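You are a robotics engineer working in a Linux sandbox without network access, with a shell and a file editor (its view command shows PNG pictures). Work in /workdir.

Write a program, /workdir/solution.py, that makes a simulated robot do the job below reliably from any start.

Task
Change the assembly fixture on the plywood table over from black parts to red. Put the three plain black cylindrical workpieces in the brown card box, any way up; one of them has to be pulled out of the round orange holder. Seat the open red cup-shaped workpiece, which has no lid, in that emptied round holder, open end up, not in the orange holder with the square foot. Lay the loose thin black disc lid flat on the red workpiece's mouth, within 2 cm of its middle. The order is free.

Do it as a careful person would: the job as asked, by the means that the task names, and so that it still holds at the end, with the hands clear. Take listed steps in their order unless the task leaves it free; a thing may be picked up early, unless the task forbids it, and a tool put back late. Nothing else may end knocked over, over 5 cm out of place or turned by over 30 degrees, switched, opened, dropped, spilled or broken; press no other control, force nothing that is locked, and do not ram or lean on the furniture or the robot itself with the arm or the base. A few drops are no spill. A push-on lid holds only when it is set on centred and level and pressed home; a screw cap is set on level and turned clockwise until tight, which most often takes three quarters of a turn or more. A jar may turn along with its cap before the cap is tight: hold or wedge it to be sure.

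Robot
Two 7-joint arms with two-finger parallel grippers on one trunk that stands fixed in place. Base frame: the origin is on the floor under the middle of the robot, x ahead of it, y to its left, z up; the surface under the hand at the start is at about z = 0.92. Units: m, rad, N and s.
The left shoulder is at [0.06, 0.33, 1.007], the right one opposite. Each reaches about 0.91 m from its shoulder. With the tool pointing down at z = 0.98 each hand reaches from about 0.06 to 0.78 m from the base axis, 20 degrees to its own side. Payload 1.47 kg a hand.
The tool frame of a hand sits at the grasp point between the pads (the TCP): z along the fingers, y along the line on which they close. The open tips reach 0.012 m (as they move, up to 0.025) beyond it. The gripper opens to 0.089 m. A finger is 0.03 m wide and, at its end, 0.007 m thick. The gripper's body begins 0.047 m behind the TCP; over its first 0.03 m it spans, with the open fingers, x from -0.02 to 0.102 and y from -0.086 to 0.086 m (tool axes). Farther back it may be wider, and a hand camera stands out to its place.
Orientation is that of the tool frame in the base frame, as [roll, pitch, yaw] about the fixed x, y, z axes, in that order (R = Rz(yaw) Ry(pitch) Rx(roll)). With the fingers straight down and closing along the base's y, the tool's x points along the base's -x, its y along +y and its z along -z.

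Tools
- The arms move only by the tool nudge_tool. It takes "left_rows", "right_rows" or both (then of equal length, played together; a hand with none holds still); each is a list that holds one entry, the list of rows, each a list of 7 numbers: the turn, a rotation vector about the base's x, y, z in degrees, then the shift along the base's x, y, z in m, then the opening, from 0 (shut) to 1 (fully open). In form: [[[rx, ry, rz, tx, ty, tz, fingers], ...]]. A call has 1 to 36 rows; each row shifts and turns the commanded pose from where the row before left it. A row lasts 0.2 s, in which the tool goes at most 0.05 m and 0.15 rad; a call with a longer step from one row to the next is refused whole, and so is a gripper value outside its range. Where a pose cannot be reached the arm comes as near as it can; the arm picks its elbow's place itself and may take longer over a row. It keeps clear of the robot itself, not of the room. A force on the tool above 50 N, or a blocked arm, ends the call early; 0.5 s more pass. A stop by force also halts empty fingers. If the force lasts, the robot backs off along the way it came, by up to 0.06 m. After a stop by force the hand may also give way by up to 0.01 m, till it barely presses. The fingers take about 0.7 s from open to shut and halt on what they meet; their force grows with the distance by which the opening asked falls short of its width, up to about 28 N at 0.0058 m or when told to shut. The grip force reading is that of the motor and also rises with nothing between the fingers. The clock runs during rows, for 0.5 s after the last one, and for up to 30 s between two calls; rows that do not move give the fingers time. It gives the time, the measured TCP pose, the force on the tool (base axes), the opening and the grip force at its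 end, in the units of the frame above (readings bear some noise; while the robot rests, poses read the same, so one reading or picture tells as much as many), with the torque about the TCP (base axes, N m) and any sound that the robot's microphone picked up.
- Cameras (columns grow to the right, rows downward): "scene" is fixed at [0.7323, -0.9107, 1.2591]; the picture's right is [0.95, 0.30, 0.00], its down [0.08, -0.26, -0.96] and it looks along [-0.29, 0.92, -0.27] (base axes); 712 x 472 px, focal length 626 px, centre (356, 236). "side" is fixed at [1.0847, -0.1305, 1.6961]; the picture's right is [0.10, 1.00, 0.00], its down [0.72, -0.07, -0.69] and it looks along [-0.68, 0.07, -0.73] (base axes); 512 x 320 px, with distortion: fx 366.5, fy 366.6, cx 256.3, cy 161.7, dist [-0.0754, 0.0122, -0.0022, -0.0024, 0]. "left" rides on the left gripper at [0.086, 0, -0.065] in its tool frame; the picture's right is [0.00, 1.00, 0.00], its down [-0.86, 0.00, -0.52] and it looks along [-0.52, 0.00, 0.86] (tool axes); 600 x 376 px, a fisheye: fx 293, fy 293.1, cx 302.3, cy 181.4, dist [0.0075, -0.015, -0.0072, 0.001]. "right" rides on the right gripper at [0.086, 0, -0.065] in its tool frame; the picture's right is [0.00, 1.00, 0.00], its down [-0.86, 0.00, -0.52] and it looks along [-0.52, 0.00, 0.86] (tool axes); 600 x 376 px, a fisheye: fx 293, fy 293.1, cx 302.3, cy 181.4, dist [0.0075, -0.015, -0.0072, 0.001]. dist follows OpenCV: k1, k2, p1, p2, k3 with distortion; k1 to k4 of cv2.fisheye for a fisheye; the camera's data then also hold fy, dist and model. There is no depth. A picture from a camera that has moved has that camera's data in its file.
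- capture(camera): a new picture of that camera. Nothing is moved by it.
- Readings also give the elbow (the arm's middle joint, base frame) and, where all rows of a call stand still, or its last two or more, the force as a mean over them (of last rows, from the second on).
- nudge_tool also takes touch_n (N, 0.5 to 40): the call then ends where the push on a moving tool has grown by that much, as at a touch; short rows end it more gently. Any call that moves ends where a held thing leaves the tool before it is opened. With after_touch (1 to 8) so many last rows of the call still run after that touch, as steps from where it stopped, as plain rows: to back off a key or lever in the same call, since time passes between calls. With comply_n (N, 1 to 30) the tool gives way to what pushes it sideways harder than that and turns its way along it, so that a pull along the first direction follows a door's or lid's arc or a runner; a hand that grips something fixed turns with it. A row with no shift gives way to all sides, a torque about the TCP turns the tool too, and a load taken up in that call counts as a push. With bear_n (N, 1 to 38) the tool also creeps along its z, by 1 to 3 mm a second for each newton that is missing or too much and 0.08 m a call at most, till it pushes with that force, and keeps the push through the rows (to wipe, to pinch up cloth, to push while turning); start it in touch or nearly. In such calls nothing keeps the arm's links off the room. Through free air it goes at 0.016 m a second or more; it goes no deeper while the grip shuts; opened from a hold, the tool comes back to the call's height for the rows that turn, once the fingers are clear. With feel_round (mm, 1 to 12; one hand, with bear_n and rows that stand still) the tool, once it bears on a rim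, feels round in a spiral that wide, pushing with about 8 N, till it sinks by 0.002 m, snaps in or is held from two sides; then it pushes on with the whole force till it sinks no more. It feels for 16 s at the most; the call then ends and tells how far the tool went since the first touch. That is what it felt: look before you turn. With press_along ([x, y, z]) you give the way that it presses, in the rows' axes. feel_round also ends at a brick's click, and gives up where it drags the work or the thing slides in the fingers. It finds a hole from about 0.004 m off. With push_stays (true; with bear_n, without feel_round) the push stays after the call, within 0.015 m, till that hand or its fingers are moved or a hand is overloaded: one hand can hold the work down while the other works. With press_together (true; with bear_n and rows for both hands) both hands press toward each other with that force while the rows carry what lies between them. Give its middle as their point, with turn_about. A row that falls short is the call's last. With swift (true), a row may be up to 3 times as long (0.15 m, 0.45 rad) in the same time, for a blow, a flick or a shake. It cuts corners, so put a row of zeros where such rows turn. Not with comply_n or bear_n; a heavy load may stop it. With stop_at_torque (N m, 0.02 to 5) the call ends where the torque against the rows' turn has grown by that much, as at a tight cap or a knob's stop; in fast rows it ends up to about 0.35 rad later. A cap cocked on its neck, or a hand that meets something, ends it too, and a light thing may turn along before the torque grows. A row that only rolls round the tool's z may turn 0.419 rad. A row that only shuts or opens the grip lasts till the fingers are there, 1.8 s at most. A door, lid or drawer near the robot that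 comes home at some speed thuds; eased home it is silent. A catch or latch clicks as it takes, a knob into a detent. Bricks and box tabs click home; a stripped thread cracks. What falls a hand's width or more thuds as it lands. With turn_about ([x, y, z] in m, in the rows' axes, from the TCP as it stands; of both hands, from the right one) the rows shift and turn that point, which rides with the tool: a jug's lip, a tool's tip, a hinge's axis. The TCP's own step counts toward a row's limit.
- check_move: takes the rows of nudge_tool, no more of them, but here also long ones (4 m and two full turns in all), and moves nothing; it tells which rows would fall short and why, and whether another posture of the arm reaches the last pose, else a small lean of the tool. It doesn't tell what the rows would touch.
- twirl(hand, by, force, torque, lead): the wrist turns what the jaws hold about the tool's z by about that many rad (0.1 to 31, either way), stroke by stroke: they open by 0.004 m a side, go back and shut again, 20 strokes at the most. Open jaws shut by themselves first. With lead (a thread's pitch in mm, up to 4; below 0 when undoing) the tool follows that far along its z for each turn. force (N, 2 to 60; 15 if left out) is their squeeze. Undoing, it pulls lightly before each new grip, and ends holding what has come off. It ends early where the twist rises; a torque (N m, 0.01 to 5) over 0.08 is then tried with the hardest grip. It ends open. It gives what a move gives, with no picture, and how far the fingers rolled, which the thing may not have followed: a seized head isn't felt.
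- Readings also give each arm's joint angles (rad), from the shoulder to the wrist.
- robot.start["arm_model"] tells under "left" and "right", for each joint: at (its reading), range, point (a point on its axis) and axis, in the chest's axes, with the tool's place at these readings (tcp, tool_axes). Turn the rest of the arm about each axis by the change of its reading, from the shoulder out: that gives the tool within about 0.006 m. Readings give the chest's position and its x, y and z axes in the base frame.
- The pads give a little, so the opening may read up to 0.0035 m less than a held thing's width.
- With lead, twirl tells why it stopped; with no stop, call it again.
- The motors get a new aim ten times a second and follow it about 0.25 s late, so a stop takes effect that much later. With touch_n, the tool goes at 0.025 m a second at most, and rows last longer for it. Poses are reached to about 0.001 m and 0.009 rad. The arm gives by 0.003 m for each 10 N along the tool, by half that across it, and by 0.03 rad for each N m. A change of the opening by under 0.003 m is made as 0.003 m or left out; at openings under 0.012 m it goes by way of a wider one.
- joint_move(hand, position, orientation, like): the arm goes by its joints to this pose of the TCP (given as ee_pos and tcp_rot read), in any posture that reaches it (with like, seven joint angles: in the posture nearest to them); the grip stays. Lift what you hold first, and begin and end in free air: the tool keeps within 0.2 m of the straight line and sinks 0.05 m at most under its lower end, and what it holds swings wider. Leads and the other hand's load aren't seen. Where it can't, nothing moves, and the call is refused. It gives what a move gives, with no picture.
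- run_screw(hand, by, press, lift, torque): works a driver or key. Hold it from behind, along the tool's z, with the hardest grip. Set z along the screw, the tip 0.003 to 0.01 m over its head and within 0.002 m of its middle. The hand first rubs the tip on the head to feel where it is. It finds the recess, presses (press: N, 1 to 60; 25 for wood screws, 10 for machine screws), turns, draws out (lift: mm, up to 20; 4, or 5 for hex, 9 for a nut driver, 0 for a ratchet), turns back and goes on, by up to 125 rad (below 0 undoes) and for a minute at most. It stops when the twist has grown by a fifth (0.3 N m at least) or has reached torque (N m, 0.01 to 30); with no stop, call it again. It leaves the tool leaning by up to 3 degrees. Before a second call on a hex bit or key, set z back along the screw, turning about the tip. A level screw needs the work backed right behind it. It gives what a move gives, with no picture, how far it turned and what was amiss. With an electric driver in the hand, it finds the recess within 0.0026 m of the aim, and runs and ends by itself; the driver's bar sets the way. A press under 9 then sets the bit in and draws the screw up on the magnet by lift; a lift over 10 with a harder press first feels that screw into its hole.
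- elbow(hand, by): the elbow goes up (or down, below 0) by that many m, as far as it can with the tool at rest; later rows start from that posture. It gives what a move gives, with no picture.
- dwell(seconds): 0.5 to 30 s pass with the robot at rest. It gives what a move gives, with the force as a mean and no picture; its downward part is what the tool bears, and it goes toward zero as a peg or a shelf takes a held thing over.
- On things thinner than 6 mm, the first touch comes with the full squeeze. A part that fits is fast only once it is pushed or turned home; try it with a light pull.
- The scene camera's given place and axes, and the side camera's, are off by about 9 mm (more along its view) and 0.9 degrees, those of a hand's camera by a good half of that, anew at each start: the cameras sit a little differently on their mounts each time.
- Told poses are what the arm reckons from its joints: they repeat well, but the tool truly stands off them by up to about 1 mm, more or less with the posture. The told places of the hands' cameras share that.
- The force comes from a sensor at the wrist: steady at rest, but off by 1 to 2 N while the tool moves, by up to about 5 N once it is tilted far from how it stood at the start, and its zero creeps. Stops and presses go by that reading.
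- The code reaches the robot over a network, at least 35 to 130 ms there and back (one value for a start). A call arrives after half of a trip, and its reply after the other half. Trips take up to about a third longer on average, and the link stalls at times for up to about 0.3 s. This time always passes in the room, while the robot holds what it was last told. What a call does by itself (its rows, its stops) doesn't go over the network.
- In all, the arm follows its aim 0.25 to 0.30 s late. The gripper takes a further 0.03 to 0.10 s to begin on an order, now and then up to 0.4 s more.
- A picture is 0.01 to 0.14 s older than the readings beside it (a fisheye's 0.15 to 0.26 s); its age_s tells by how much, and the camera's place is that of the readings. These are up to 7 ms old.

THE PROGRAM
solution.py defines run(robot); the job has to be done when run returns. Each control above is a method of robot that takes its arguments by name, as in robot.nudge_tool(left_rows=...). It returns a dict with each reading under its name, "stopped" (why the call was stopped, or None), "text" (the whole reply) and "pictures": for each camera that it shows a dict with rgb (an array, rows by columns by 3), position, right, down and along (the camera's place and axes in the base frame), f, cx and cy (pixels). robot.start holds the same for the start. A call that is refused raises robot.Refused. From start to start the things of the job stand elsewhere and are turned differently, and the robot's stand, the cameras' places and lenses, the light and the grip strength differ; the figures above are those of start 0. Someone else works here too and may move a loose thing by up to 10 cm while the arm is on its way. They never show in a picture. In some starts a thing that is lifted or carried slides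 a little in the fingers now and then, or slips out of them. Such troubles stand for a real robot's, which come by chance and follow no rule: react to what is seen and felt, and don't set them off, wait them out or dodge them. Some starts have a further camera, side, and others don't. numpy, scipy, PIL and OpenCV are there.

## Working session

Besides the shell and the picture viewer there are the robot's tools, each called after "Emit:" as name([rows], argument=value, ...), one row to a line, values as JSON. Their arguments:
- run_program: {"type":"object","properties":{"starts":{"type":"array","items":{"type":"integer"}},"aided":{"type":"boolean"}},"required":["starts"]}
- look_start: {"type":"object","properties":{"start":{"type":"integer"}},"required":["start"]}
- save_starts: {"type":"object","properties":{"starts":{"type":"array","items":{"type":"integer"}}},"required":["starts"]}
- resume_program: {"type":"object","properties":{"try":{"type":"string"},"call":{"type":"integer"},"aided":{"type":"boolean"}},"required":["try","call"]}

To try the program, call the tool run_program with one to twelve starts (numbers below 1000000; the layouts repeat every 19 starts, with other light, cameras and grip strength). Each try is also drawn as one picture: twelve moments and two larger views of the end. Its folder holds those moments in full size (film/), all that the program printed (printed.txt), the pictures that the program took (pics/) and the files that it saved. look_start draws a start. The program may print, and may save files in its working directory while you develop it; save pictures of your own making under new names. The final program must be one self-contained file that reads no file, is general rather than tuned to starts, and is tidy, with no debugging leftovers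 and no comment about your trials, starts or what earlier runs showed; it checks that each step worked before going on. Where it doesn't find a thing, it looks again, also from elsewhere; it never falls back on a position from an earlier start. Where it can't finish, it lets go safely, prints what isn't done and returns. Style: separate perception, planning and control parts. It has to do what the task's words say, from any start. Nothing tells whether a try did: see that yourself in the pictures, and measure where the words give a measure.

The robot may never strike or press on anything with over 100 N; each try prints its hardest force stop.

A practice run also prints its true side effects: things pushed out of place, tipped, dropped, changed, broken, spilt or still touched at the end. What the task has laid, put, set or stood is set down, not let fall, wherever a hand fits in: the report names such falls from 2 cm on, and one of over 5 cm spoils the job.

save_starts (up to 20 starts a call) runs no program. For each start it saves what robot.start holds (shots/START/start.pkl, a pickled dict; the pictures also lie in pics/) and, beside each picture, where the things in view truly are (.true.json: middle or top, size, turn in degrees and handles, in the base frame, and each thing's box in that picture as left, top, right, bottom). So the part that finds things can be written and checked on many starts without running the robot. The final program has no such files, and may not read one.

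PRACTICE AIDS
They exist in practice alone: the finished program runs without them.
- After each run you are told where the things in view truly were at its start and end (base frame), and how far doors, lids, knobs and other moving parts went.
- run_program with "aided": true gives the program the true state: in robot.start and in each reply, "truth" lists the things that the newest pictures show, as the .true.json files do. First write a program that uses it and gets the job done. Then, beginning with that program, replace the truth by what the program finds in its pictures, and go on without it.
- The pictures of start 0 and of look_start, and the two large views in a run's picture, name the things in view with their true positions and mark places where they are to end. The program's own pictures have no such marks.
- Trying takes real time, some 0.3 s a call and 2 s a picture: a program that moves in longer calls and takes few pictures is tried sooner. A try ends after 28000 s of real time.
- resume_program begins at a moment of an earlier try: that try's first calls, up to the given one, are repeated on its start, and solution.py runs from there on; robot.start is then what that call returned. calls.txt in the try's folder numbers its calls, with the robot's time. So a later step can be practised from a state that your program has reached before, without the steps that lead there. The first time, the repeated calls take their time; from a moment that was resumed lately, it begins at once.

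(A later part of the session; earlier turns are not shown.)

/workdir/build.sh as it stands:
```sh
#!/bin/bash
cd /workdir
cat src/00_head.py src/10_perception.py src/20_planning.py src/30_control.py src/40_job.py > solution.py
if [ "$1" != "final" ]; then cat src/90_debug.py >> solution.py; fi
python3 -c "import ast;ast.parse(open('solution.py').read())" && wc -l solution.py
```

```bash
cd /workdir && cat src/40_job.py
```

```text
# ---------------------------------------------------------------------------- the job

BLACK_COUNT = 3
ROUNDS = 12


@dataclass
class Scene:
    """What is known of the things on the table."""
    table: Table
    holder: Thing
    box: Thing
    loose: list                                     # parts that are neither in the holder nor in the box
    in_holder: list = field(default_factory=list)   # shapes, from the bottom up
    in_box: list = field(default_factory=list)

    def loose_part(self, shape):
        return best_of([part for part in self.loose if part.shape is shape])

    def undone(self):
        steps = [(len(self.in_box) >= BLACK_COUNT, "the three black workpieces do not all show in the box"),
                 (CUP in self.in_holder, "the red workpiece is not seated in the round holder"),
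                 (LID in self.in_holder, "the lid does not lie flat on the red workpiece")]
        return [words for done, words in steps if not done]


class Job:
    def __init__(self, robot):
        self.arms = {side: Arm(robot, side) for side in SHOULDER}
        self.scene = None
        self.obstacles = []     # solids in which the fingers have met something unseen

    def use(self, side):
        """This arm, in a good posture and with the other one out of its way."""
        for arm in self.arms.values():
            if arm.side != side or arm.roll > 0.9:
                arm.park()
        return self.arms[side]

    # ---- looking

    def survey(self, round_number):
        """Looks the whole table over with both hands' cameras, and then into the box and the holder."""
        views = []
        for side in self.arms:
            arm = self.use(side)
            arm.opening = FULL_GAP
            own = [arm.look_from(pose) for pose in survey_poses(side, round_number)]
            if not arm.camera.calibrated:
                calibrate(own)
            views += own
        if round_number < 2 and not all(arm.camera.calibrated for arm in self.arms.values()):
            raise Mishap("the views of the table do not line up")
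        table = Table(views)
        holder, box = find_holder(views, table), find_box(views, table)
        if holder is None or box is None:
            raise Mishap("the round holder or the box is not in sight")
        parts = [part for part in find_parts(views, table, [holder, box]) if not in_box(box, part.centre, -0.012)]
        for thing in [holder, box] + parts:
            table.limit_height(thing)
        for solid in self.obstacles + holder.solids() + box.solids():
            table.enter(solid)
        self.scene = Scene(table, holder, box, parts)
        self.inspect_box()
        self.inspect_holder()

    def inspect_box(self):
        """Looks straight down into the box."""
        scene = self.scene
        arm = self.use(nearer_side(scene.box.centre))
        ahead = heading(arm.side, scene.box.centre)
        view = arm.look_from(view_pose(arm.side, scene.box.centre, ahead, slant=0.0, lean=25 * DEG))
        scene.box = self.check_box(view)
        scene.in_box = box_content(scene.box, view)

    def check_box(self, view, covers=()):
        """The box as the view shows it, which has to be about where it was."""
        box = fit_box(self.scene.box, [view], covers, spans=(10, 8, 6, 5))
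        if box.score < (0.3 if covers else 0.4) or apart(box.centre, self.scene.box.centre) > 0.008:
            raise Mishap("the box is not where it was")
        return box

    def inspect_holder(self):
        """Looks at the holder from the side that the hand works from, and through the gap between its walls."""
        scene = self.scene
        arm = self.use(nearer_side(scene.holder.centre))
        middle, yaw = seated(PIECE, scene.holder).centre, self.holder_yaw()
        views = [arm.look_from(view_pose(arm.side, middle, side)) for side in (yaw, across(arm.side, middle, yaw))]
        scene.in_holder = holder_content(scene.holder, views[1])
        self.track_holder(views)
        scene.loose = [part for part in scene.loose if not scene.in_holder or apart(part.centre, middle) > 0.012]
        if LID in scene.in_holder:
            lid = refit(seated(LID, scene.holder), views)
            if lid is None or not lies_flat(lid, scene.holder):
                scene.in_holder.remove(LID)
                scene.loose += [lid] if lid else []

    def track_holder(self, views, covers=()):
        scene = self.scene
        holder = fit_holder(scene.holder, views, bool(scene.in_holder), covers)
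        if holder.score < 0.5 or apart(holder.centre, scene.holder.centre) > 0.008:
            raise Mishap("the holder is not where it was")
        scene.holder = holder

    def holder_yaw(self):
        scene = self.scene
        yaw = choose_holder_yaw(nearer_side(scene.holder.centre), scene.holder, scene.table)
        if yaw is None:
            raise Mishap("the holder is out of reach")
        return yaw

    def measure(self, part, grip, covers):
        """The part as the hand that is to take it sees it from two sides."""
        arm = self.use(grip.side)
        yaws = across(arm.side, part.centre, grip.yaw, tool_yaw(arm.aim.frame)), grip.yaw
        views = [arm.look_from(view_pose(arm.side, part.centre, yaw)) for yaw in yaws]
        seen = refit(part, views, covers)
        if seen is None:
            raise Mishap(f"the {part.shape.name} is not where it was")
        return with_mouth(seen, views)

    # ---- taking and putting

    def reach_down(self, arm, pose, step):
        """Lowers the open fingers to the pose, or to just short of a touch near it."""
        if arm.feel(pose, step):
            if np.linalg.norm(arm.pose.position - pose.position) > 0.004:
                self.obstacles += [pose.to_base(solid) for solid in finger_solids(arm.gap)[::2]]
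                raise Mishap("the fingers met something on their way down")
            return arm.pose.backed(1.5 * MM)
        return pose

    def take(self, part, grip, covers, clearance=0.024):
        """Grips the part after a last look from close above it, and lifts it a little."""
        arm = self.use(grip.side)
        pose = grip_pose(part, grip.yaw, grip.lean)
        arm.opening = GRIP_GAP
        arm.travel(pose.backed(clearance))
        self.reach_down(arm, pose.backed(clearance), 0.005)
        seen = refit(part, [arm.look()], covers)
        if seen is None or np.linalg.norm(seen.centre - part.centre) > 0.004:
            raise Mishap(f"the {part.shape.name} is not where it was")
        arm.settle(self.reach_down(arm, pose, 0.004))
        arm.grip(part)
        arm.move(arm.aim.shifted(UP * clearance), 0.006)
        return arm

    def carry(self, arm, pose):
        """Carries the held thing to a place over this pose, no higher than the way calls for."""
        arm.travel(pose, carry_height(self.scene.table, arm.pose.position, pose.position))

    def set_down(self, arm, pose, gap, leeway):
        """Lowers the held thing till it touches, at this pose or up to leeway higher, and lets go."""
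        near = pose.shifted(UP * 0.009)
        touched = arm.aim.position[2] > near.position[2] and arm.feel(near, 0.005)
        if not (touched or arm.feel(pose.shifted(-UP * 0.012), 0.002)):
            raise Mishap(f"the {arm.held.shape.name} found nothing to stand on")
        if arm.pose.position[2] > pose.position[2] + leeway:
            raise Mishap(f"the {arm.held.shape.name} met something on its way down")
        part = arm.load
        arm.release(gap)
        return part

    def put_aside(self, arm, taker, tip_over=False):
        """Sets the held thing on a free spot of the table."""
        scene = self.scene
        pose = choose_rest(arm.side, arm.pose, arm.held, scene.table, taker, tip_over)
        self.carry(arm, pose)
        part = self.set_down(arm, pose, GRIP_GAP, 0.02)
        return part if is_lying(part) else replace(part, frame=swing(UP * np.sign(part.axis[2])))

    def fetch(self, side, part, prefer):
        """Gets a loose part into this hand, right way up; it is brought nearer and righted on the way if need be."""
        scene = self.scene
        scene.loose.remove(part)
        scene.table.limit_height(part, part.centre[2] - TABLE_Z - RADIUS)
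        for _ in range(6):
            others = neighbours(part.centre, scene.loose + [scene.holder, scene.box])
            grip = choose_grip(side, part, scene.table, others, prefer)
            if grip:
                part = self.measure(part, grip, others)
                grip = choose_grip(side, part, scene.table, others, prefer)
            if grip is None:
                break
            arm = self.take(part, grip, others)
            arm.check_grip()
            if grip.purpose == "use":
                return arm
            part = self.put_aside(arm, side, tip_over=grip.purpose == "tip")
        raise Mishap(f"the hands cannot get at the {part.shape.name}")

    # ---- the steps

    def box_slot(self, prefer):
        """Where the next black workpiece is to stand in the box, and the tool's yaw there."""
        scene = self.scene
        spot, closing = choose_box_slot(scene.box, scene.in_box, BLACK_COUNT - len(scene.in_box))
        return spot, across(nearer_side(scene.box.centre), scene.box.centre, scene.box.yaw + closing, prefer)

    def put_in_box(self, arm):
        scene = self.scene
        count = len(scene.in_box)
        spot, yaw = self.box_slot(tool_yaw(arm.aim.frame))
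        pose = resting_pose(arm.held, scene.box.centre + scene.box.frame @ spot, yaw, resting_lean(arm.held))
        self.carry(arm, pose)
        self.check_box(arm.look(), [arm.load])
        arm.settle(pose.raised_to(arm.aim.position[2]))
        self.set_down(arm, pose, BOX_GAP, PIECE_HEIGHT + 4 * MM)
        self.inspect_box()
        if len(scene.in_box) <= count:
            raise Mishap("the black workpiece does not show in the box")

    def empty_holder(self):
        scene = self.scene
        grip = Grip(0.0, nearer_side(scene.holder.centre), self.holder_yaw(), 0.0, "use")
        arm = self.take(seated(PIECE, scene.holder), grip, [scene.holder], clearance=0.046)
        scene.in_holder = []
        self.put_in_box(arm)

    def lead_in(self, arm, aside):
        """Leads the held thing into the holder's top, this far aside of where that shows. False if it catches."""
        scene = self.scene
        middle = seated(PIECE, scene.holder).centre
        self.carry(arm, view_pose(arm.side, middle, self.holder_yaw(), CARRY_Z, slant=15 * DEG))
        self.track_holder([arm.check_grip()], [arm.load])
        first, *rest = (pose.shifted(aside * pose.frame[:, 1])
                        for pose in entry_way(arm.held, scene.holder, self.holder_yaw()))
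        self.carry(arm, first)
        arm.lower(first)
        arm.settle(first)
        caught = any(arm.feel(pose, 0.0015) for pose in rest)
        if caught:
            arm.move(arm.aim.shifted(UP * 0.02), 0.005)
        return not caught

    def put_in_holder(self, part):
        """Seats the red workpiece in the holder, or lays the lid on it."""
        scene, shape = self.scene, part.shape
        arm = self.fetch(nearer_side(scene.holder.centre), part, self.holder_yaw())
        if not any(self.lead_in(arm, aside * MM) for aside in (0, -0.7, 0.7)):
            raise Mishap(f"the {shape.name} does not go in between the holder's walls")
        floor = at_height(arm.load.centre, scene.holder.centre[2] + HOLDER_FLOOR)
        floor += UP * (PIECE_HEIGHT + LID_GAP if shape is LID else 0)
        self.set_down(arm, resting_pose(arm.held, floor, self.holder_yaw(), resting_lean(arm.held)), GRIP_GAP, 6 * MM)
        self.inspect_holder()
        if shape not in scene.in_holder:
            raise Mishap(f"the {shape.name} is not in its place")

    def work(self):
        """Does every step that the things in sight allow."""
        scene = self.scene
        if scene.in_holder == [PIECE]:
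            self.empty_holder()
        while len(scene.in_box) < BLACK_COUNT and scene.loose_part(PIECE):
            prefer = self.box_slot(None)[1]
            self.put_in_box(self.fetch(nearer_side(scene.box.centre), scene.loose_part(PIECE), prefer))
        if not scene.in_holder and scene.loose_part(CUP):
            self.put_in_holder(scene.loose_part(CUP))
        if scene.in_holder == [CUP] and scene.loose_part(LID):
            self.put_in_holder(scene.loose_part(LID))
        self.inspect_box()

    def free_hands(self):
        """After a mishap: sets down what is held, and gets the fingers clear."""
        for arm in self.arms.values():
            if arm.held:
                arm.rise(CARRY_Z)
                arm.check_grip()
                self.put_aside(arm, arm.side)
            elif arm.opening == 0:
                arm.release(arm.gap + 6 * MM)
            arm.rise(LOOK_Z)

    def do_round(self, round_number):
        self.free_hands()
        self.survey(round_number)
        self.work()

    def withdraw(self):
        self.free_hands()
        for arm in self.arms.values():
            arm.park()


def attempt(step, *arguments):
    """Runs the step. False if it went wrong."""
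    try:
        step(*arguments)
    except Mishap as mishap:
        print(f"Setback: {mishap}.")
        return False
    return True


def run(robot):
    job = Job(robot)
    for side, arm in job.arms.items():
        attempt(arm.unfold, park_pose(side))
    done = any(attempt(job.do_round, number) and not job.scene.undone() for number in range(ROUNDS))
    clear = any(attempt(job.withdraw) for _ in range(3))
    undone = job.scene.undone() if job.scene else ["the holder and the box were not found"]
    if not (done or undone):
        undone.append("the last look did not confirm the result")
    if not clear:
        undone.append("the hands are not clear")
    print("Not done: " + "; ".join(undone) + "." if undone else "Done.")
```

```bash
cd /workdir && ./build.sh && cat src/90_debug.py && sed -n 258,365p src/10_perception.py
```

```text
1570 solution.py


# ---- debugging tail (development only)
import pickle as _pk, time as _time, traceback as _tb
np.set_printoptions(precision=1, suppress=True, linewidth=250)
_LOG = []; _REC = []; _STATE = {"n": 0, "t": 0.0, "depth": 0}
def _fmt(x):
    if isinstance(x, Thing): return "%s%s tilt%.1f@%.0f yaw%.1f s%.2f" % (x.shape.name[:5], x.centre / MM, np.arccos(np.clip(x.axis[2], -1, 1)) / DEG, bearing(x.axis) / DEG, x.yaw / DEG, x.score)
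    if isinstance(x, Pose): return "P%s" % (x.position / MM)
    if isinstance(x, Grip): return "Grip(%s %s yaw%.0f lean%.0f cost%.1f)" % (x.side, x.purpose, x.yaw / DEG, x.lean / DEG, x.cost)
    if isinstance(x, Shape): return x.name[:5]
    if isinstance(x, (list, tuple)): return "[" + ", ".join(_fmt(v) for v in x) + "]"
    if isinstance(x, float): return "%.3f" % x
    if isinstance(x, np.ndarray): return str(x / MM)
    return str(x)[:120]
def _log(*a): _LOG.append("%3d %5.1f " % (_STATE["n"], _STATE["t"]) + " ".join(_fmt(x) if not isinstance(x, str) else x for x in a))
def _wrap(name):
    f = globals()[name]
    def g(*a, **k):
        _STATE["depth"] += 1
        try: r = f(*a, **k)
        finally: _STATE["depth"] -= 1
        if _STATE["depth"] == 0: _log(name, r)
        return r
    globals()[name] = g
for _n in ("find_parts find_holder find_box refit fit_holder fit_box holder_content box_content choose_grip choose_box_slot choose_rest carry_height with_mouth fit_held " + globals().get("_MORE", "")).split():
    if _n in globals(): _wrap(_n)
def _wrapm(name):
    f = getattr(Arm, name)
    def g(self, *a, **k):
        r = f(self, *a, **k)
        _log(self.side[0], name, (self.pose.position - a[0].position) if a and isinstance(a[0], Pose) else "", "->", r, "F", str(np.array(self.read("ft_force"))), "T", str(np.array(self.read("ft_torque")) * 1000), "gap %.1f" % (self.gap / MM), self.pose, self.held or "")
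        return r
    setattr(Arm, name, g)
for _n in "feel settle grip".split(): _wrapm(_n)
class _Spy:
    def __init__(s, robot): s._r = robot; s.start = robot.start; s.Refused = robot.Refused; _REC.append(("start", {}, {k: v for k, v in robot.start.items() if k != "pictures"}))
    def __getattr__(s, name):
        def call(**k):
            r = getattr(s._r, name)(**k); _STATE["n"] += 1; _STATE["t"] = r.get("t", _STATE["t"])
            rec = dict(r)
            if "pictures" in r: rec["pictures"] = {c: {kk: v for kk, v in p.items() if kk != "rgb"} for c, p in r["pictures"].items()}
            _REC.append((name, k, rec))
            if r.get("stopped"): _log("STOP", r["stopped"][:150])
            for key in r:
                if "sound" in key and r[key]: _log("SOUND", str(r[key])[:100])
            return r
        return call
_run = run
ROUNDS = 5
_print = print
def print(*a): _log("PRINT", *a); _print("[%d %.0fs]" % (_STATE["n"], _STATE["t"]), *a)
def run(robot):
    try: _run(_Spy(robot))
    except Exception: _print(_tb.format_exc()[-900:])
    finally:
        open("log.txt", "w").write("\n".join(_LOG) + "\n"); _pk.dump(_REC, open("rec.pkl", "wb"))
    solids = thing.solids()
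    hulls = []
    for solid in solids + [solid for cover in covers for solid in cover.solids()]:
        local = view.local(solid)
        flat = (local[:, :2] / np.maximum(local[:, 2:], 0.02) * view.focal).astype(np.float32)
        order = cv2.convexHull(flat, returnPoints=False)[:, 0]
        hulls.append((solid[order], flat[order]))
    points, ways = [], []
    for k, (corners, flat) in enumerate(hulls[:len(solids)]):
        sides = np.roll(flat, -1, axis=0) - flat
        lengths = np.linalg.norm(sides, axis=1) + 1e-9
        ends = np.r_[0, np.cumsum(lengths)]
        marks = np.arange(1.0, ends[-1], max(2.0, ends[-1] / 250))
        side = np.searchsorted(ends, marks) - 1
        share = ((marks - ends[side]) / lengths[side])[:, None]
        beside = flat[side] + sides[side] * share + 1.5 * sides[side][:, ::-1] * (1, -1) / lengths[side, None]
        free = np.ones(len(marks), bool)
        for _, other in hulls[:k] + hulls[k + 1:]:
            edges, reach = np.roll(other, -1, axis=0) - other, beside[:, None] - other
            free &= (edges[:, 0] * reach[..., 1] - edges[:, 1] * reach[..., 0] < 0).any(axis=1)
        way = (np.roll(corners, -1, axis=0) - corners)[side]
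        points.append((corners[side] + way * share)[free])
        ways.append(way[free])
    points, ways = np.vstack(points), np.vstack(ways)
    if len(points) == 0:
        return points, np.zeros((0, 2)), np.zeros((0, 2))
    pixels = view.project(points)
    along = view.project(points + 1e-4 * ways / np.linalg.norm(ways, axis=1)[:, None]) - pixels
    normals = along[:, ::-1] * (1, -1) / (np.linalg.norm(along, axis=1)[:, None] + 1e-12)
    seen = sample(view.clear, pixels + 2 * normals) > 0.99
    return points[seen], pixels[seen], normals[seen]


def edge_offsets(image, pixels, normals, span):
    """How far along each normal the picture falls most steeply; NaN where it has no edge."""
    steps = np.arange(-span - 2, span + 2.01, 0.25)
    profiles = sample(image, pixels[:, None] + normals[:, None] * steps[:, None], cv2.INTER_CUBIC)
    falls = -4 * gaussian_filter1d(profiles, 2.5, axis=1, order=1)
    best = falls[:, 8:-8].argmax(axis=1) + 8
    before, peak, after = (falls[np.arange(len(best)), best + k] for k in (-1, 0, 1))
    offsets = steps[best] + 0.125 * (before - after) / np.minimum(before - 2 * peak + after, -1e-9)
    return np.where((peak > 0.025) & (peak >= before) & (peak >= after), offsets, np.nan)


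def fit(thing, views, slack, axes=np.eye(3), covers=(), spans=(8, 6, 4, 3, 2, 2)):
    """Moves the thing till its outline lies on the edges in the views.

    slack holds how far its pose may be off: three shifts along the given axes and three turns about them.
    """
    slack = np.asarray(slack, float)
    free = slack > 0
    images = [view.contrast(thing.shape.colour) for view in views]
    moved = np.zeros(free.sum())
    thing = replace(thing, score=0.0)
    for span in spans:
        rates, offsets = [], []
        for view, image in zip(views, images):
            points, pixels, normals = outline(view, thing, covers)
            if len(points) < 10:
                continue
            motions = [np.broadcast_to(axis, points.shape) for axis in axes.T]
            motions += [np.cross(axis, points - thing.centre) for axis in axes.T]
            shifted = view.project(points + 1e-5 * np.array(motions)[free])
            rates.append((((shifted - pixels) * normals).sum(axis=2) * 1e5).T)
            offsets.append(edge_offsets(image, pixels, normals, span))
        if not rates:
            return replace(thing, score=0.0)
        rates, offsets = np.vstack(rates) * slack[free], np.concatenate(offsets)
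        found = np.isfinite(offsets)
        rates, offsets, step = rates[found], offsets[found], np.zeros(len(moved))
        for _ in range(6):
            weights = 0.3 / (1 + ((offsets - rates @ step) / (span / 4)) ** 2)
            step = np.linalg.solve(rates.T @ (rates * weights[:, None]) + np.eye(len(step)),
                                   rates.T @ (weights * offsets) - moved)
        moved += step
        change = np.zeros(6)
        change[free] = step * slack[free]
        thing = Thing(thing.shape, thing.centre + axes @ change[:3], turn(axes @ change[3:]) @ thing.frame,
                      float((abs(offsets - rates @ step) < 0.45 * span).sum() / len(found)))
    return thing


def sees(view, point, margin=RADIUS, reach=0.45):
    """Whether the view shows this point and its surroundings, from near enough."""
    around = point + margin * np.array([[0, 0, 0], [1, 0, 0], [-1, 0, 0], [0, 1, 0], [0, -1, 0]])
    return np.linalg.norm(point - view.position) < reach and sample(view.clear, view.project(around)).mean() > 0.7


def blobs(views, colour, low, high, heights, inner, outer, least):
    """Places where the views agree on a patch of this colour that fills the inner radius but not the outer."""
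    cell = inner / 7
    size = np.arange(-int(outer / cell) - 2, int(outer / cell) + 3) * cell
    radii = np.hypot(*np.meshgrid(size, size))
    disc, ring = radii < inner, abs(radii - outer) < 1.5 * cell
    kernel = (disc / disc.sum() - ring / ring.sum()).astype(np.float32)
    maps = [np.dstack([view.likeness[colour] * view.clear, view.clear]) for view in views]
    peaks = []
    for z in heights:
        grid = plane_grid(low, high, cell, z)
        total = np.zeros(grid.shape[:2] + (2,), np.float32)
        for view, layers in zip(views, maps):
            nearness = np.exp(-(np.linalg.norm(grid - view.position, axis=2) / 0.25) ** 2).astype(np.float32)
            total += sample(layers, view.project(grid)) * nearness[..., None]
        rating = cv2.filter2D(total[..., 0] / (total[..., 1] + 0.003), -1, kernel)
        tops = (rating > least) & (rating == cv2.dilate(rating, np.ones((7, 7))))
        peaks += [(rating[row, column], grid[row, column]) for row, column in np.argwhere(tops)]
    places = []
    for _, place in sorted(peaks, key=lambda peak: -peak[0]):
```

Emit:
run_program(starts=[23,24,25,26,27,28,29,30])

```text
start 23: the program ran to its end; ended at 308 s after 196 calls; force stops 0; side effects: none; picture: runs/017_start23/film.png
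truly, at the start (base frame, m): workpiece middle [0.423, 0.146, 0.933], turned 0.0 degrees; card box top [0.595, -0.362, 0.922], turned 21.0 degrees; workpiece middle [0.449, 0.11, 0.933], turned 50.0 degrees; workpiece middle [0.695, -0.218, 0.944], turned 0.0 degrees; workpiece middle [0.475, 0.235, 0.932], turned -160.0 degrees; round holder top [0.695, -0.218, 0.932], turned 0.0 degrees; workpiece lid middle [0.582, -0.196, 0.953], turned 140.0 degrees; steep ramp block middle [0.472, -0.119, 0.944], turned -52.0 degrees; fixture board middle [0.619, -0.126, 0.923], turned 0.0 degrees; shallow ramp block middle [0.581, -0.2, 0.942], turned 140.0 degrees; card box middle [0.595, -0.362, 0.95], turned 21.0 degrees
truly, at the end (base frame, m): workpiece middle [0.591, -0.338, 0.936], turned -2.0 degrees; card box top [0.595, -0.362, 0.922], turned 21.0 degrees; workpiece middle [0.564, -0.374, 0.936], turned 53.0 degrees; workpiece middle [0.609, -0.378, 0.936], turned 23.0 degrees; workpiece middle [0.695, -0.218, 0.944], turned -163.0 degrees; round holder top [0.695, -0.218, 0.932], turned 1.0 degrees; workpiece lid middle [0.695, -0.218, 0.959], turned -94.0 degrees; card box middle [0.595, -0.362, 0.95], turned 21.0 degrees; shallow ramp block middle [0.581, -0.2, 0.942], turned 140.0 degrees; round holder middle [0.695, -0.218, 0.949], turned 5.0 degrees; steep ramp block middle [0.472, -0.119, 0.944], turned -52.0 degrees; teach pendant raise button middle [0.815, 0.313, 0.967], slid to -0.0 (shut 0.0, open 0.003); teach pendant power button middle [0.811, 0.273, 0.967], slid to -0.0 (shut 0.0, open 0.003); fixture board middle [0.619, -0.126, 0.923], turned 0.0 degrees; teach pendant stop button middle [0.805, 0.221, 0.981], slid to 0.0 (shut 0.0, open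 0.008)
truly, parts that move: teach pendant raise button slides from 0 (shut) to 3 (open) mm: -0 at the start, -0 to -0 on the way, -0 at the end; teach pendant power button slides from 0 (shut) to 3 (open) mm: -0 at the start, -0 to -0 on the way, -0 at the end; teach pendant stop button slides from 0 (shut) to 8 (open) mm: 0 at the start, 0 to 0 on the way, 0 at the end; teach pendant lower button slides from 0 (shut) to 3 (open) mm: -0 at the start, -0 to -0 on the way, -0 at the end
[196 308s] Done.

start 24: the program ran to its end; ended at 399 s after 256 calls; force stops 0; side effects: none; picture: runs/017_start24/film.png
truly, at the start (base frame, m): workpiece middle [0.423, 0.196, 0.933], turned 0.0 degrees; card box top [0.595, -0.312, 0.922], turned 21.0 degrees; workpiece middle [0.449, 0.16, 0.933], turned 50.0 degrees; workpiece middle [0.695, -0.168, 0.944], turned 0.0 degrees; workpiece middle [0.719, 0.311, 0.932], turned 11.0 degrees; round holder top [0.695, -0.168, 0.932], turned 0.0 degrees; workpiece lid middle [0.582, -0.146, 0.953], turned 140.0 degrees; steep ramp block middle [0.472, -0.069, 0.944], turned -52.0 degrees; shallow ramp block middle [0.581, -0.15, 0.942], turned 140.0 degrees; card box middle [0.595, -0.312, 0.95], turned 21.0 degrees; fixture board middle [0.619, -0.076, 0.923], turned 0.0 degrees; round holder middle [0.695, -0.168, 0.949], turned 4.0 degrees
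truly, at the end (base frame, m): workpiece middle [0.591, -0.289, 0.936], turned -4.0 degrees; card box top [0.595, -0.312, 0.922], turned 21.0 degrees; workpiece middle [0.564, -0.324, 0.936], turned 50.0 degrees; workpiece middle [0.609, -0.329, 0.936], turned 24.0 degrees; workpiece middle [0.696, -0.17, 0.944], turned 2.0 degrees; round holder top [0.696, -0.17, 0.932], turned -3.0 degrees; workpiece lid middle [0.696, -0.169, 0.959], turned -93.0 degrees; card box middle [0.595, -0.312, 0.95], turned 21.0 degrees; shallow ramp block middle [0.581, -0.15, 0.942], turned 140.0 degrees; teach pendant raise button middle [0.815, 0.363, 0.967], slid to -0.0 (shut 0.0, open 0.003); teach pendant power button middle [0.811, 0.323, 0.967], slid to -0.0 (shut 0.0, open 0.003); teach pendant stop button middle [0.805, 0.271, 0.981], slid to 0.0 (shut 0.0, open 0.008); round holder middle [0.696, -0.17, 0.949], turned 1.0 degrees; teach pendant lower button middle [0.799, 0.219, 0.967], slid to -0.0 (shut 0.0, open 0.003); steep ramp block middle [0.472, -0.069, 0.944], turned -52.0 degrees
truly, parts that move: teach pendant raise button slides from 0 (shut) to 3 (open) mm: -0 at the start, -0 to -0 on the way, -0 at the end; teach pendant power button slides from 0 (shut) to 3 (open) mm: -0 at the start, -0 to -0 on the way, -0 at the end; teach pendant stop button slides from 0 (shut) to 8 (open) mm: 0 at the start, 0 to 0 on the way, 0 at the end; teach pendant lower button slides from 0 (shut) to 3 (open) mm: -0 at the start, -0 to -0 on the way, -0 at the end
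[110 180s] Setback: the red workpiece is not where it was.
[256 399s] Done.

start 25: the program ran to its end; ended at 309 s after 200 calls; force stops 0; side effects: none; picture: runs/017_start25/film.png
truly, at the start (base frame, m): workpiece middle [0.423, 0.196, 0.933], turned 0.0 degrees; card box top [0.595, -0.312, 0.922], turned 21.0 degrees; workpiece middle [0.449, 0.16, 0.933], turned 50.0 degrees; workpiece middle [0.695, -0.168, 0.944], turned 0.0 degrees; workpiece middle [0.542, 0.2, 0.932], turned 35.0 degrees; round holder top [0.695, -0.168, 0.932], turned 0.0 degrees; workpiece lid middle [0.582, -0.146, 0.953], turned 140.0 degrees; steep ramp block middle [0.472, -0.069, 0.944], turned -52.0 degrees; shallow ramp block middle [0.581, -0.15, 0.942], turned 140.0 degrees; card box middle [0.595, -0.312, 0.95], turned 21.0 degrees; fixture board middle [0.619, -0.076, 0.923], turned 0.0 degrees
truly, at the end (base frame, m): workpiece middle [0.591, -0.288, 0.936], turned -5.0 degrees; card box top [0.595, -0.312, 0.922], turned 21.0 degrees; workpiece middle [0.564, -0.323, 0.936], turned 50.0 degrees; workpiece middle [0.609, -0.329, 0.936], turned 24.0 degrees; workpiece middle [0.695, -0.167, 0.944], turned 40.0 degrees; round holder top [0.695, -0.168, 0.932], turned 2.0 degrees; workpiece lid middle [0.695, -0.167, 0.959], turned -95.0 degrees; card box middle [0.595, -0.312, 0.95], turned 21.0 degrees; shallow ramp block middle [0.581, -0.15, 0.942], turned 140.0 degrees; teach pendant stop button middle [0.805, 0.271, 0.981], slid to 0.0 (shut 0.0, open 0.008); round holder middle [0.695, -0.168, 0.949], turned 6.0 degrees; teach pendant lower button middle [0.799, 0.219, 0.967], slid to -0.0 (shut 0.0, open 0.003); steep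 ramp block middle [0.472, -0.069, 0.944], turned -52.0 degrees
truly, parts that move: teach pendant stop button slides from 0 (shut) to 8 (open) mm: 0 at the start, 0 to 0 on the way, 0 at the end; teach pendant lower button slides from 0 (shut) to 3 (open) mm: -0 at the start, -0 to -0 on the way, -0 at the end; teach pendant power button slides from 0 (shut) to 3 (open) mm: -0 at the start, -0 to -0 on the way, -0 at the end; teach pendant raise button slides from 0 (shut) to 3 (open) mm: -0 at the start, -0 to -0 on the way, -0 at the end
[200 309s] Done.

start 26: the program ran to its end; ended at 397 s after 240 calls; force stops 0; side effects: none; picture: runs/017_start26/film.png
truly, at the start (base frame, m): workpiece middle [0.423, 0.196, 0.933], turned 0.0 degrees; card box top [0.595, -0.312, 0.922], turned 21.0 degrees; workpiece middle [0.449, 0.16, 0.933], turned 50.0 degrees; workpiece middle [0.695, -0.168, 0.944], turned 0.0 degrees; workpiece middle [0.726, 0.224, 0.932], turned 95.0 degrees; round holder top [0.695, -0.168, 0.932], turned 0.0 degrees; workpiece lid middle [0.582, -0.146, 0.953], turned 140.0 degrees; steep ramp block middle [0.472, -0.069, 0.944], turned -52.0 degrees; shallow ramp block middle [0.581, -0.15, 0.942], turned 140.0 degrees; fixture board middle [0.619, -0.076, 0.923], turned 0.0 degrees; card box middle [0.595, -0.312, 0.95], turned 21.0 degrees
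truly, at the end (base frame, m): workpiece middle [0.591, -0.288, 0.936], turned -5.0 degrees; card box top [0.595, -0.312, 0.922], turned 21.0 degrees; workpiece middle [0.564, -0.323, 0.936], turned 50.0 degrees; workpiece middle [0.609, -0.329, 0.936], turned 24.0 degrees; workpiece middle [0.695, -0.165, 0.944], turned 90.0 degrees; round holder top [0.695, -0.165, 0.932], turned -1.0 degrees; workpiece lid middle [0.696, -0.165, 0.959], turned -92.0 degrees; card box middle [0.595, -0.312, 0.95], turned 21.0 degrees; shallow ramp block middle [0.581, -0.15, 0.942], turned 140.0 degrees; teach pendant raise button middle [0.815, 0.363, 0.967], slid to -0.0 (shut 0.0, open 0.003); teach pendant power button middle [0.811, 0.323, 0.967], slid to -0.0 (shut 0.0, open 0.003); teach pendant stop button middle [0.805, 0.271, 0.981], slid to 0.0 (shut 0.0, open 0.008); round holder middle [0.695, -0.165, 0.949], turned 3.0 degrees; teach pendant lower button middle [0.799, 0.219, 0.967], slid to -0.0 (shut 0.0, open 0.003); steep ramp block middle [0.472, -0.069, 0.944], turned -52.0 degrees
truly, parts that move: teach pendant raise button slides from 0 (shut) to 3 (open) mm: -0 at the start, -0 to -0 on the way, -0 at the end; teach pendant power button slides from 0 (shut) to 3 (open) mm: -0 at the start, -0 to -0 on the way, -0 at the end; teach pendant stop button slides from 0 (shut) to 8 (open) mm: 0 at the start, 0 to 0 on the way, 0 at the end; teach pendant lower button slides from 0 (shut) to 3 (open) mm: -0 at the start, -0 to -0 on the way, -0 at the end
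[111 189s] Setback: the red workpiece is not where it was.
[240 397s] Done.

start 27: the program ran to its end; ended at 384 s after 247 calls; force stops 0; side effects: none; picture: runs/017_start27/film.png
truly, at the start (base frame, m): workpiece middle [0.423, 0.196, 0.933], turned 0.0 degrees; card box top [0.595, -0.312, 0.922], turned 21.0 degrees; workpiece middle [0.449, 0.16, 0.933], turned 50.0 degrees; workpiece middle [0.695, -0.168, 0.944], turned 0.0 degrees; workpiece middle [0.524, 0.331, 0.932], turned -70.0 degrees; round holder top [0.695, -0.168, 0.932], turned 0.0 degrees; workpiece lid middle [0.582, -0.146, 0.953], turned 140.0 degrees; steep ramp block middle [0.472, -0.069, 0.944], turned -52.0 degrees; shallow ramp block middle [0.581, -0.15, 0.942], turned 140.0 degrees; fixture board middle [0.619, -0.076, 0.923], turned 0.0 degrees; card box middle [0.595, -0.312, 0.95], turned 21.0 degrees; round holder middle [0.695, -0.168, 0.949], turned 4.0 degrees
truly, at the end (base frame, m): workpiece middle [0.564, -0.324, 0.936], turned -13.0 degrees; card box top [0.595, -0.312, 0.922], turned 21.0 degrees; workpiece middle [0.592, -0.288, 0.936], turned 37.0 degrees; workpiece middle [0.609, -0.329, 0.936], turned 24.0 degrees; workpiece middle [0.696, -0.166, 0.944], turned -65.0 degrees; round holder top [0.696, -0.166, 0.932], turned 0.0 degrees; workpiece lid middle [0.696, -0.165, 0.959], turned 12.0 degrees; card box middle [0.595, -0.312, 0.95], turned 21.0 degrees; shallow ramp block middle [0.58, -0.15, 0.942], turned 140.0 degrees; teach pendant raise button middle [0.815, 0.363, 0.967], slid to -0.0 (shut 0.0, open 0.003); teach pendant power button middle [0.811, 0.323, 0.967], slid to -0.0 (shut 0.0, open 0.003); teach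 pendant stop button middle [0.805, 0.271, 0.981], slid to 0.0 (shut 0.0, open 0.008); round holder middle [0.696, -0.166, 0.949], turned 4.0 degrees; teach pendant lower button middle [0.799, 0.219, 0.967], slid to -0.0 (shut 0.0, open 0.003); steep ramp block middle [0.472, -0.069, 0.944], turned -52.0 degrees
truly, parts that move: teach pendant power button slides from 0 (shut) to 3 (open) mm: -0 at the start, -0 to -0 on the way, -0 at the end; teach pendant stop button slides from 0 (shut) to 8 (open) mm: 0 at the start, 0 to 0 on the way, 0 at the end; teach pendant lower button slides from 0 (shut) to 3 (open) mm: -0 at the start, -0 to -0 on the way, -0 at the end; teach pendant raise button slides from 0 (shut) to 3 (open) mm: -0 at the start, -0 to -0 on the way, -0 at the end
[173 274s] Setback: the lid slipped out of the fingers.
[247 384s] Done.

start 28: the program ran to its end; ended at 468 s after 302 calls; force stops 0; side effects: none; picture: runs/017_start28/film.png
truly, at the start (base frame, m): workpiece middle [0.423, 0.196, 0.933], turned 0.0 degrees; card box top [0.595, -0.312, 0.922], turned 21.0 degrees; workpiece middle [0.449, 0.16, 0.933], turned 50.0 degrees; workpiece middle [0.695, -0.168, 0.944], turned 0.0 degrees; workpiece middle [0.656, 0.196, 0.932], turned -33.0 degrees; round holder top [0.695, -0.168, 0.932], turned 0.0 degrees; workpiece lid middle [0.582, -0.146, 0.953], turned 140.0 degrees; steep ramp block middle [0.472, -0.069, 0.944], turned -52.0 degrees; shallow ramp block middle [0.581, -0.15, 0.942], turned 140.0 degrees; card box middle [0.595, -0.312, 0.95], turned 21.0 degrees; fixture board middle [0.619, -0.076, 0.923], turned 0.0 degrees; round holder middle [0.695, -0.168, 0.949], turned 4.0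 degrees
truly, at the end (base frame, m): workpiece middle [0.592, -0.29, 0.936], turned -5.0 degrees; card box top [0.595, -0.312, 0.922], turned 21.0 degrees; workpiece middle [0.564, -0.324, 0.936], turned 40.0 degrees; workpiece middle [0.609, -0.329, 0.936], turned 33.0 degrees; workpiece middle [0.695, -0.164, 0.944], turned -33.0 degrees; round holder top [0.694, -0.164, 0.932], turned -1.0 degrees; workpiece lid middle [0.695, -0.164, 0.959], turned -91.0 degrees; card box middle [0.595, -0.312, 0.95], turned 21.0 degrees; shallow ramp block middle [0.58, -0.15, 0.942], turned 140.0 degrees; teach pendant power button middle [0.811, 0.323, 0.967], slid to -0.0 (shut 0.0, open 0.003); teach pendant stop button middle [0.805, 0.271, 0.981], slid to 0.0 (shut 0.0, open 0.008); round holder middle [0.694, -0.164, 0.949], turned 3.0 degrees; teach pendant lower button middle [0.799, 0.219, 0.967], slid to -0.0 (shut 0.0, open 0.003); steep ramp block middle [0.472, -0.069, 0.944], turned -52.0 degrees
truly, parts that move: teach pendant power button slides from 0 (shut) to 3 (open) mm: -0 at the start, -0 to -0 on the way, -0 at the end; teach pendant stop button slides from 0 (shut) to 8 (open) mm: 0 at the start, 0 to 0 on the way, 0 at the end; teach pendant lower button slides from 0 (shut) to 3 (open) mm: -0 at the start, -0 to -0 on the way, -0 at the end; teach pendant raise button slides from 0 (shut) to 3 (open) mm: -0 at the start, -0 to -0 on the way, -0 at the end
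[40 70s] Setback: the black workpiece is not where it was.
[126 205s] Setback: the black workpiece is not where it was.
[302 468s] Done.

start 29: the program ran to its end; ended at 430 s after 267 calls; force stops 0; side effects: none; picture: runs/017_start29/film.png
truly, at the start (base frame, m): workpiece middle [0.423, 0.196, 0.933], turned 0.0 degrees; card box top [0.595, -0.312, 0.922], turned 21.0 degrees; workpiece middle [0.449, 0.16, 0.933], turned 50.0 degrees; workpiece middle [0.695, -0.168, 0.944], turned 0.0 degrees; workpiece middle [0.681, 0.301, 0.932], turned 32.0 degrees; round holder top [0.695, -0.168, 0.932], turned 0.0 degrees; workpiece lid middle [0.582, -0.146, 0.953], turned 140.0 degrees; steep ramp block middle [0.472, -0.069, 0.944], turned -52.0 degrees; shallow ramp block middle [0.581, -0.15, 0.942], turned 140.0 degrees; card box middle [0.595, -0.312, 0.95], turned 21.0 degrees; fixture board middle [0.619, -0.076, 0.923], turned 0.0 degrees
truly, at the end (base frame, m): workpiece middle [0.566, -0.323, 0.936], turned -2.0 degrees; card box top [0.595, -0.312, 0.922], turned 21.0 degrees; workpiece middle [0.593, -0.287, 0.936], turned 50.0 degrees; workpiece middle [0.61, -0.328, 0.936], turned 24.0 degrees; workpiece middle [0.694, -0.165, 0.944], turned 35.0 degrees; round holder top [0.694, -0.165, 0.932], turned 3.0 degrees; workpiece lid middle [0.694, -0.165, 0.959], turned -91.0 degrees; card box middle [0.595, -0.312, 0.95], turned 21.0 degrees; shallow ramp block middle [0.581, -0.15, 0.942], turned 140.0 degrees; teach pendant raise button middle [0.815, 0.363, 0.967], slid to -0.0 (shut 0.0, open 0.003); teach pendant power button middle [0.811, 0.323, 0.967], slid to -0.0 (shut 0.0, open 0.003); teach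 pendant stop button middle [0.805, 0.271, 0.981], slid to 0.0 (shut 0.0, open 0.008); round holder middle [0.694, -0.165, 0.949], turned 7.0 degrees; teach pendant lower button middle [0.799, 0.219, 0.967], slid to -0.0 (shut 0.0, open 0.003); steep ramp block middle [0.472, -0.069, 0.944], turned -52.0 degrees
truly, parts that move: teach pendant raise button slides from 0 (shut) to 3 (open) mm: -0 at the start, -0 to -0 on the way, -0 at the end; teach pendant power button slides from 0 (shut) to 3 (open) mm: -0 at the start, -0 to -0 on the way, -0 at the end; teach pendant stop button slides from 0 (shut) to 8 (open) mm: 0 at the start, 0 to 0 on the way, 0 at the end; teach pendant lower button slides from 0 (shut) to 3 (open) mm: -0 at the start, -0 to -0 on the way, -0 at the end
[63 113s] Setback: the black workpiece is not where it was.
[267 430s] Done.

start 30: the program ran to its end; ended at 420 s after 264 calls; force stops 0; side effects: none; picture: runs/017_start30/film.png
truly, at the start (base frame, m): workpiece middle [0.423, 0.146, 0.933], turned 0.0 degrees; card box top [0.595, -0.362, 0.922], turned 21.0 degrees; workpiece middle [0.449, 0.11, 0.933], turned 50.0 degrees; workpiece middle [0.695, -0.218, 0.944], turned 0.0 degrees; workpiece middle [0.601, 0.316, 0.932], turned -125.0 degrees; round holder top [0.695, -0.218, 0.932], turned 0.0 degrees; workpiece lid middle [0.582, -0.196, 0.953], turned 140.0 degrees; steep ramp block middle [0.472, -0.119, 0.944], turned -52.0 degrees; shallow ramp block middle [0.581, -0.2, 0.942], turned 140.0 degrees; fixture board middle [0.619, -0.126, 0.923], turned 0.0 degrees; card box middle [0.595, -0.362, 0.95], turned 21.0 degrees
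truly, at the end (base frame, m): workpiece middle [0.591, -0.338, 0.936], turned 5.0 degrees; card box top [0.595, -0.362, 0.922], turned 21.0 degrees; workpiece middle [0.564, -0.375, 0.936], turned -25.0 degrees; workpiece middle [0.608, -0.379, 0.936], turned 24.0 degrees; workpiece middle [0.694, -0.217, 0.944], turned -129.0 degrees; round holder top [0.695, -0.218, 0.932], turned -1.0 degrees; workpiece lid middle [0.695, -0.217, 0.959], turned -92.0 degrees; card box middle [0.595, -0.362, 0.95], turned 21.0 degrees; shallow ramp block middle [0.58, -0.2, 0.942], turned 140.0 degrees; round holder middle [0.695, -0.218, 0.949], turned 3.0 degrees; steep ramp block middle [0.472, -0.119, 0.944], turned -52.0 degrees; teach pendant raise button middle [0.815, 0.313, 0.967], slid to -0.0 (shut 0.0, open 0.003); teach pendant power button middle [0.811, 0.273, 0.967], slid to -0.0 (shut 0.0, open 0.003); fixture board middle [0.619, -0.126, 0.923], turned 0.0 degrees; teach pendant stop button middle [0.805, 0.221, 0.981], slid to 0.0 (shut 0.0, open 0.008)
truly, parts that move: teach pendant raise button slides from 0 (shut) to 3 (open) mm: -0 at the start, -0 to -0 on the way, -0 at the end; teach pendant power button slides from 0 (shut) to 3 (open) mm: -0 at the start, -0 to -0 on the way, -0 at the end; teach pendant stop button slides from 0 (shut) to 8 (open) mm: 0 at the start, 0 to 0 on the way, 0 at the end; teach pendant lower button slides from 0 (shut) to 3 (open) mm: -0 at the start, -0 to -0 on the way, -0 at the end
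[97 164s] Setback: the black workpiece slipped out of the fingers.
[264 420s] Done.
```

```bash
cd /workdir && grep -n "PRINT" -B14 runs/017_start27/log.txt | cut -c1-260 | head -40; echo ....; grep -n "find_parts\|PRINT" runs/017_start27/log.txt | cut -c1-400; echo; grep -n "find_parts\|PRINT" runs/017_start28/log.txt | cut -c1-400
```

```text
107-158 252.4 fit_holder round[ 696.9 -166.9  927. ] tilt0.0@0 yaw-5.4 s0.91
108-158 252.4 choose_grip Grip(right use yaw319 lean0 cost2.5)
109-162 258.2 refit lid[ 582.  -145.3  955.4] tilt18.4@138 yaw1.3 s0.93
110-162 258.2 with_mouth lid[ 582.  -145.3  955.4] tilt18.4@138 yaw1.3 s0.93
111-162 258.2 choose_grip Grip(right use yaw318 lean0 cost2.5)
112-164 262.9 r feel [ 0.   0.3 -0.9] -> False F [ 0.1 -0.3  0.6] T [50. 20.  0.] gap 54.0 P[ 571.4 -135.6  997.1] 
113-165 262.9 refit lid[ 581.7 -145.5  955.4] tilt18.4@138 yaw1.3 s0.98
114-166 264.9 r feel [-0.5 -0.2 -0.4] -> False F [ 0.1 -0.2  0.7] T [40. 30.  0.] gap 54.0 P[ 576.5 -141.1  974.8] 
115-166 264.9 r settle [-0.5 -0.2 -0.4] -> None F [ 0.1 -0.2  0.7] T [40. 30.  0.] gap 54.0 P[ 576.5 -141.1  974.8] 
116-169 267.2 fit_held lid[ 0.4  0.  20.7] tilt179.8@-90 yaw-41.4 s0.93
117-169 267.2 r grip  -> None F [ 0.  -0.3  0.6] T [60. 20.  0.] gap 40.0 P[ 576.4 -141.1  974.9] lid[ 0.4  0.  20.7] tilt179.8@-90 yaw-41.4 s0.93
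118-171 269.2 fit_held lid[ 0.5 -0.4 20.2] tilt179.8@-128 yaw-41.4 s1.00
119-171 269.2 carry_height 1.030
120-173 274.5 STOP stopped in row 18 (right hand): the held thing left the tool; the commanded pose is now the measured one
121:173 274.5 PRINT Setback: the lid slipped out of the fingers.
--
144-230 357.7 r feel [ 0.  -0.1 -0.4] -> False F [ 0.4 -0.2  0.1] T [20. 40.  0.] gap 40.0 P[ 695.8 -173.  1004.7] lid[ 1.5  0.5 18.9] tilt176.2@-1 yaw84.4 s0.95
145-230 357.7 r settle [ 0.  -0.1 -0.4] -> None F [ 0.4 -0.2  0.1] T [20. 40.  0.] gap 40.0 P[ 695.8 -173.  1004.7] lid[ 1.5  0.5 18.9] tilt176.2@-1 yaw84.4 s0.95
146-231 360.7 r feel [-0.2 -0.2 -0.2] -> False F [ 0.4  0.  -0.2] T [-10.  40.  10.] gap 40.0 P[ 695.6 -172.2  986.9] lid[ 1.5  0.5 18.9] tilt176.2@-1 yaw84.4 s0.95
147-232 362.1 r feel [ 0.6 -0.8  0.1] -> False F [ 0.8  0.  -0.3] T [20. 90. 40.] gap 40.0 P[ 696.  -178.3  987.2] lid[ 1.5  0.5 18.9] tilt176.2@-1 yaw84.4 s0.95
148-233 364.0 r feel [0.2 0.1 0.2] -> False F [ 0.5  0.1 -0.3] T [-10.  50. -20.] gap 40.0 P[ 695.9 -173.3  985.2] lid[ 1.5  0.5 18.9] tilt176.2@-1 yaw84.4 s0.95
149-234 365.8 r feel [ 0.2 -0.6 -0.5] -> False F [-0.1  0.1 -0.1] T [-20. -30. -20.] gap 40.0 P[ 696.2 -170.3  983.5] lid[ 1.5  0.5 18.9] tilt176.2@-1 yaw84.4 s0.95
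150-235 366.8 r feel [-0.7  0.4 -0.3] -> False F [ 0.1  0.1 -0.1] T [-30.  10. -10.] gap 40.0 P[ 695.5 -166.8  983.7] lid[ 1.5  0.5 18.9] tilt176.2@-1 yaw84.4 s0.95
151-236 368.1 STOP stopped in row 4 (right hand): the force on the tool changed by as much as was asked; the commanded pose now lies on the row's line, as far along as t
152-236 368.1 r feel [ 0.2 -0.1 14.4] -> True F [ 0.4 -0.1  0.8] T [-10.  50. -10.] gap 40.0 P[ 695.7 -166.9  981.9] lid[ 1.5  0.5 18.9] tilt176.2@-1 yaw84.4 s0.95
153-243 376.4 holder_content [red w, lid]
154-243 376.4 fit_holder round[ 696.4 -165.2  926.2] tilt0.0@0 yaw-3.4 s0.92
155-243 376.4 refit lid[ 696.3 -164.9  961.2] tilt3.3@-124 yaw0.2 s0.85
156-245 378.7 fit_box box[ 596.3 -311.5  950. ] tilt0.0@0 yaw21.2 s0.95
157-245 378.7 box_content [black[ 612.3 -329.   935.5] tilt0.0@0 yaw0.0 s0.00, black[ 594.3 -285.2  935.5] tilt0.0@0 yaw0.0 s0.00, black[ 563.4 -323.8  935.5] tilt0.0@0 yaw0.0 s0.00]
158:247 383.5 PRINT Done.
....
3: 31  45.1 find_parts [lid[ 581.9 -144.8  955. ] tilt18.4@139 yaw1.3 s0.91, red w[521.9 332.6 933. ] tilt0.0@0 yaw0.0 s0.88, black[421.  196.4 931.5] tilt0.0@0 yaw0.0 s0.92, black[447.  161.1 932.2] tilt0.0@0 yaw0.0 s0.92, black[ 698.4 -167.1  940.9] tilt0.0@0 yaw0.0 s0.66]
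121:173 274.5 PRINT Setback: the lid slipped out of the fingers.
124:206 317.9 find_parts [lid[ 698.8 -219.4  924.3] tilt1.5@-177 yaw-0.0 s1.00]
158:247 383.5 PRINT Done.

3: 31  43.6 find_parts [red w[655.1 196.2 932.2] tilt0.0@0 yaw0.0 s0.98, lid[ 580.5 -144.9  954. ] tilt17.5@138 yaw1.1 s0.96, black[421.5 195.6 932.1] tilt0.0@0 yaw0.0 s0.96, black[447.3 160.  932.3] tilt0.0@0 yaw0.0 s0.95, black[ 695.9 -166.5  941. ] tilt0.0@0 yaw0.0 s0.61]
10: 40  70.0 PRINT Setback: the black workpiece is not where it was.
13: 72 111.3 find_parts [red w[655.6 196.2 931.2] tilt0.0@0 yaw0.0 s0.99, lid[ 580.5 -145.7  954.9] tilt18.6@140 yaw1.2 s0.97, black[421.7 195.9 932.4] tilt0.0@0 yaw0.0 s0.94, black[447.5 160.1 932.6] tilt0.0@0 yaw0.0 s0.91]
61:126 205.4 PRINT Setback: the black workpiece is not where it was.
64:157 247.6 find_parts [lid[ 580.6 -144.9  954.4] tilt17.9@140 yaw1.3 s0.98, black[428.2 247.7 932.3] tilt0.0@0 yaw0.0 s0.96, red w[654.9 196.2 932.5] tilt0.0@0 yaw0.0 s0.89]
178:302 467.6 PRINT Done.
```

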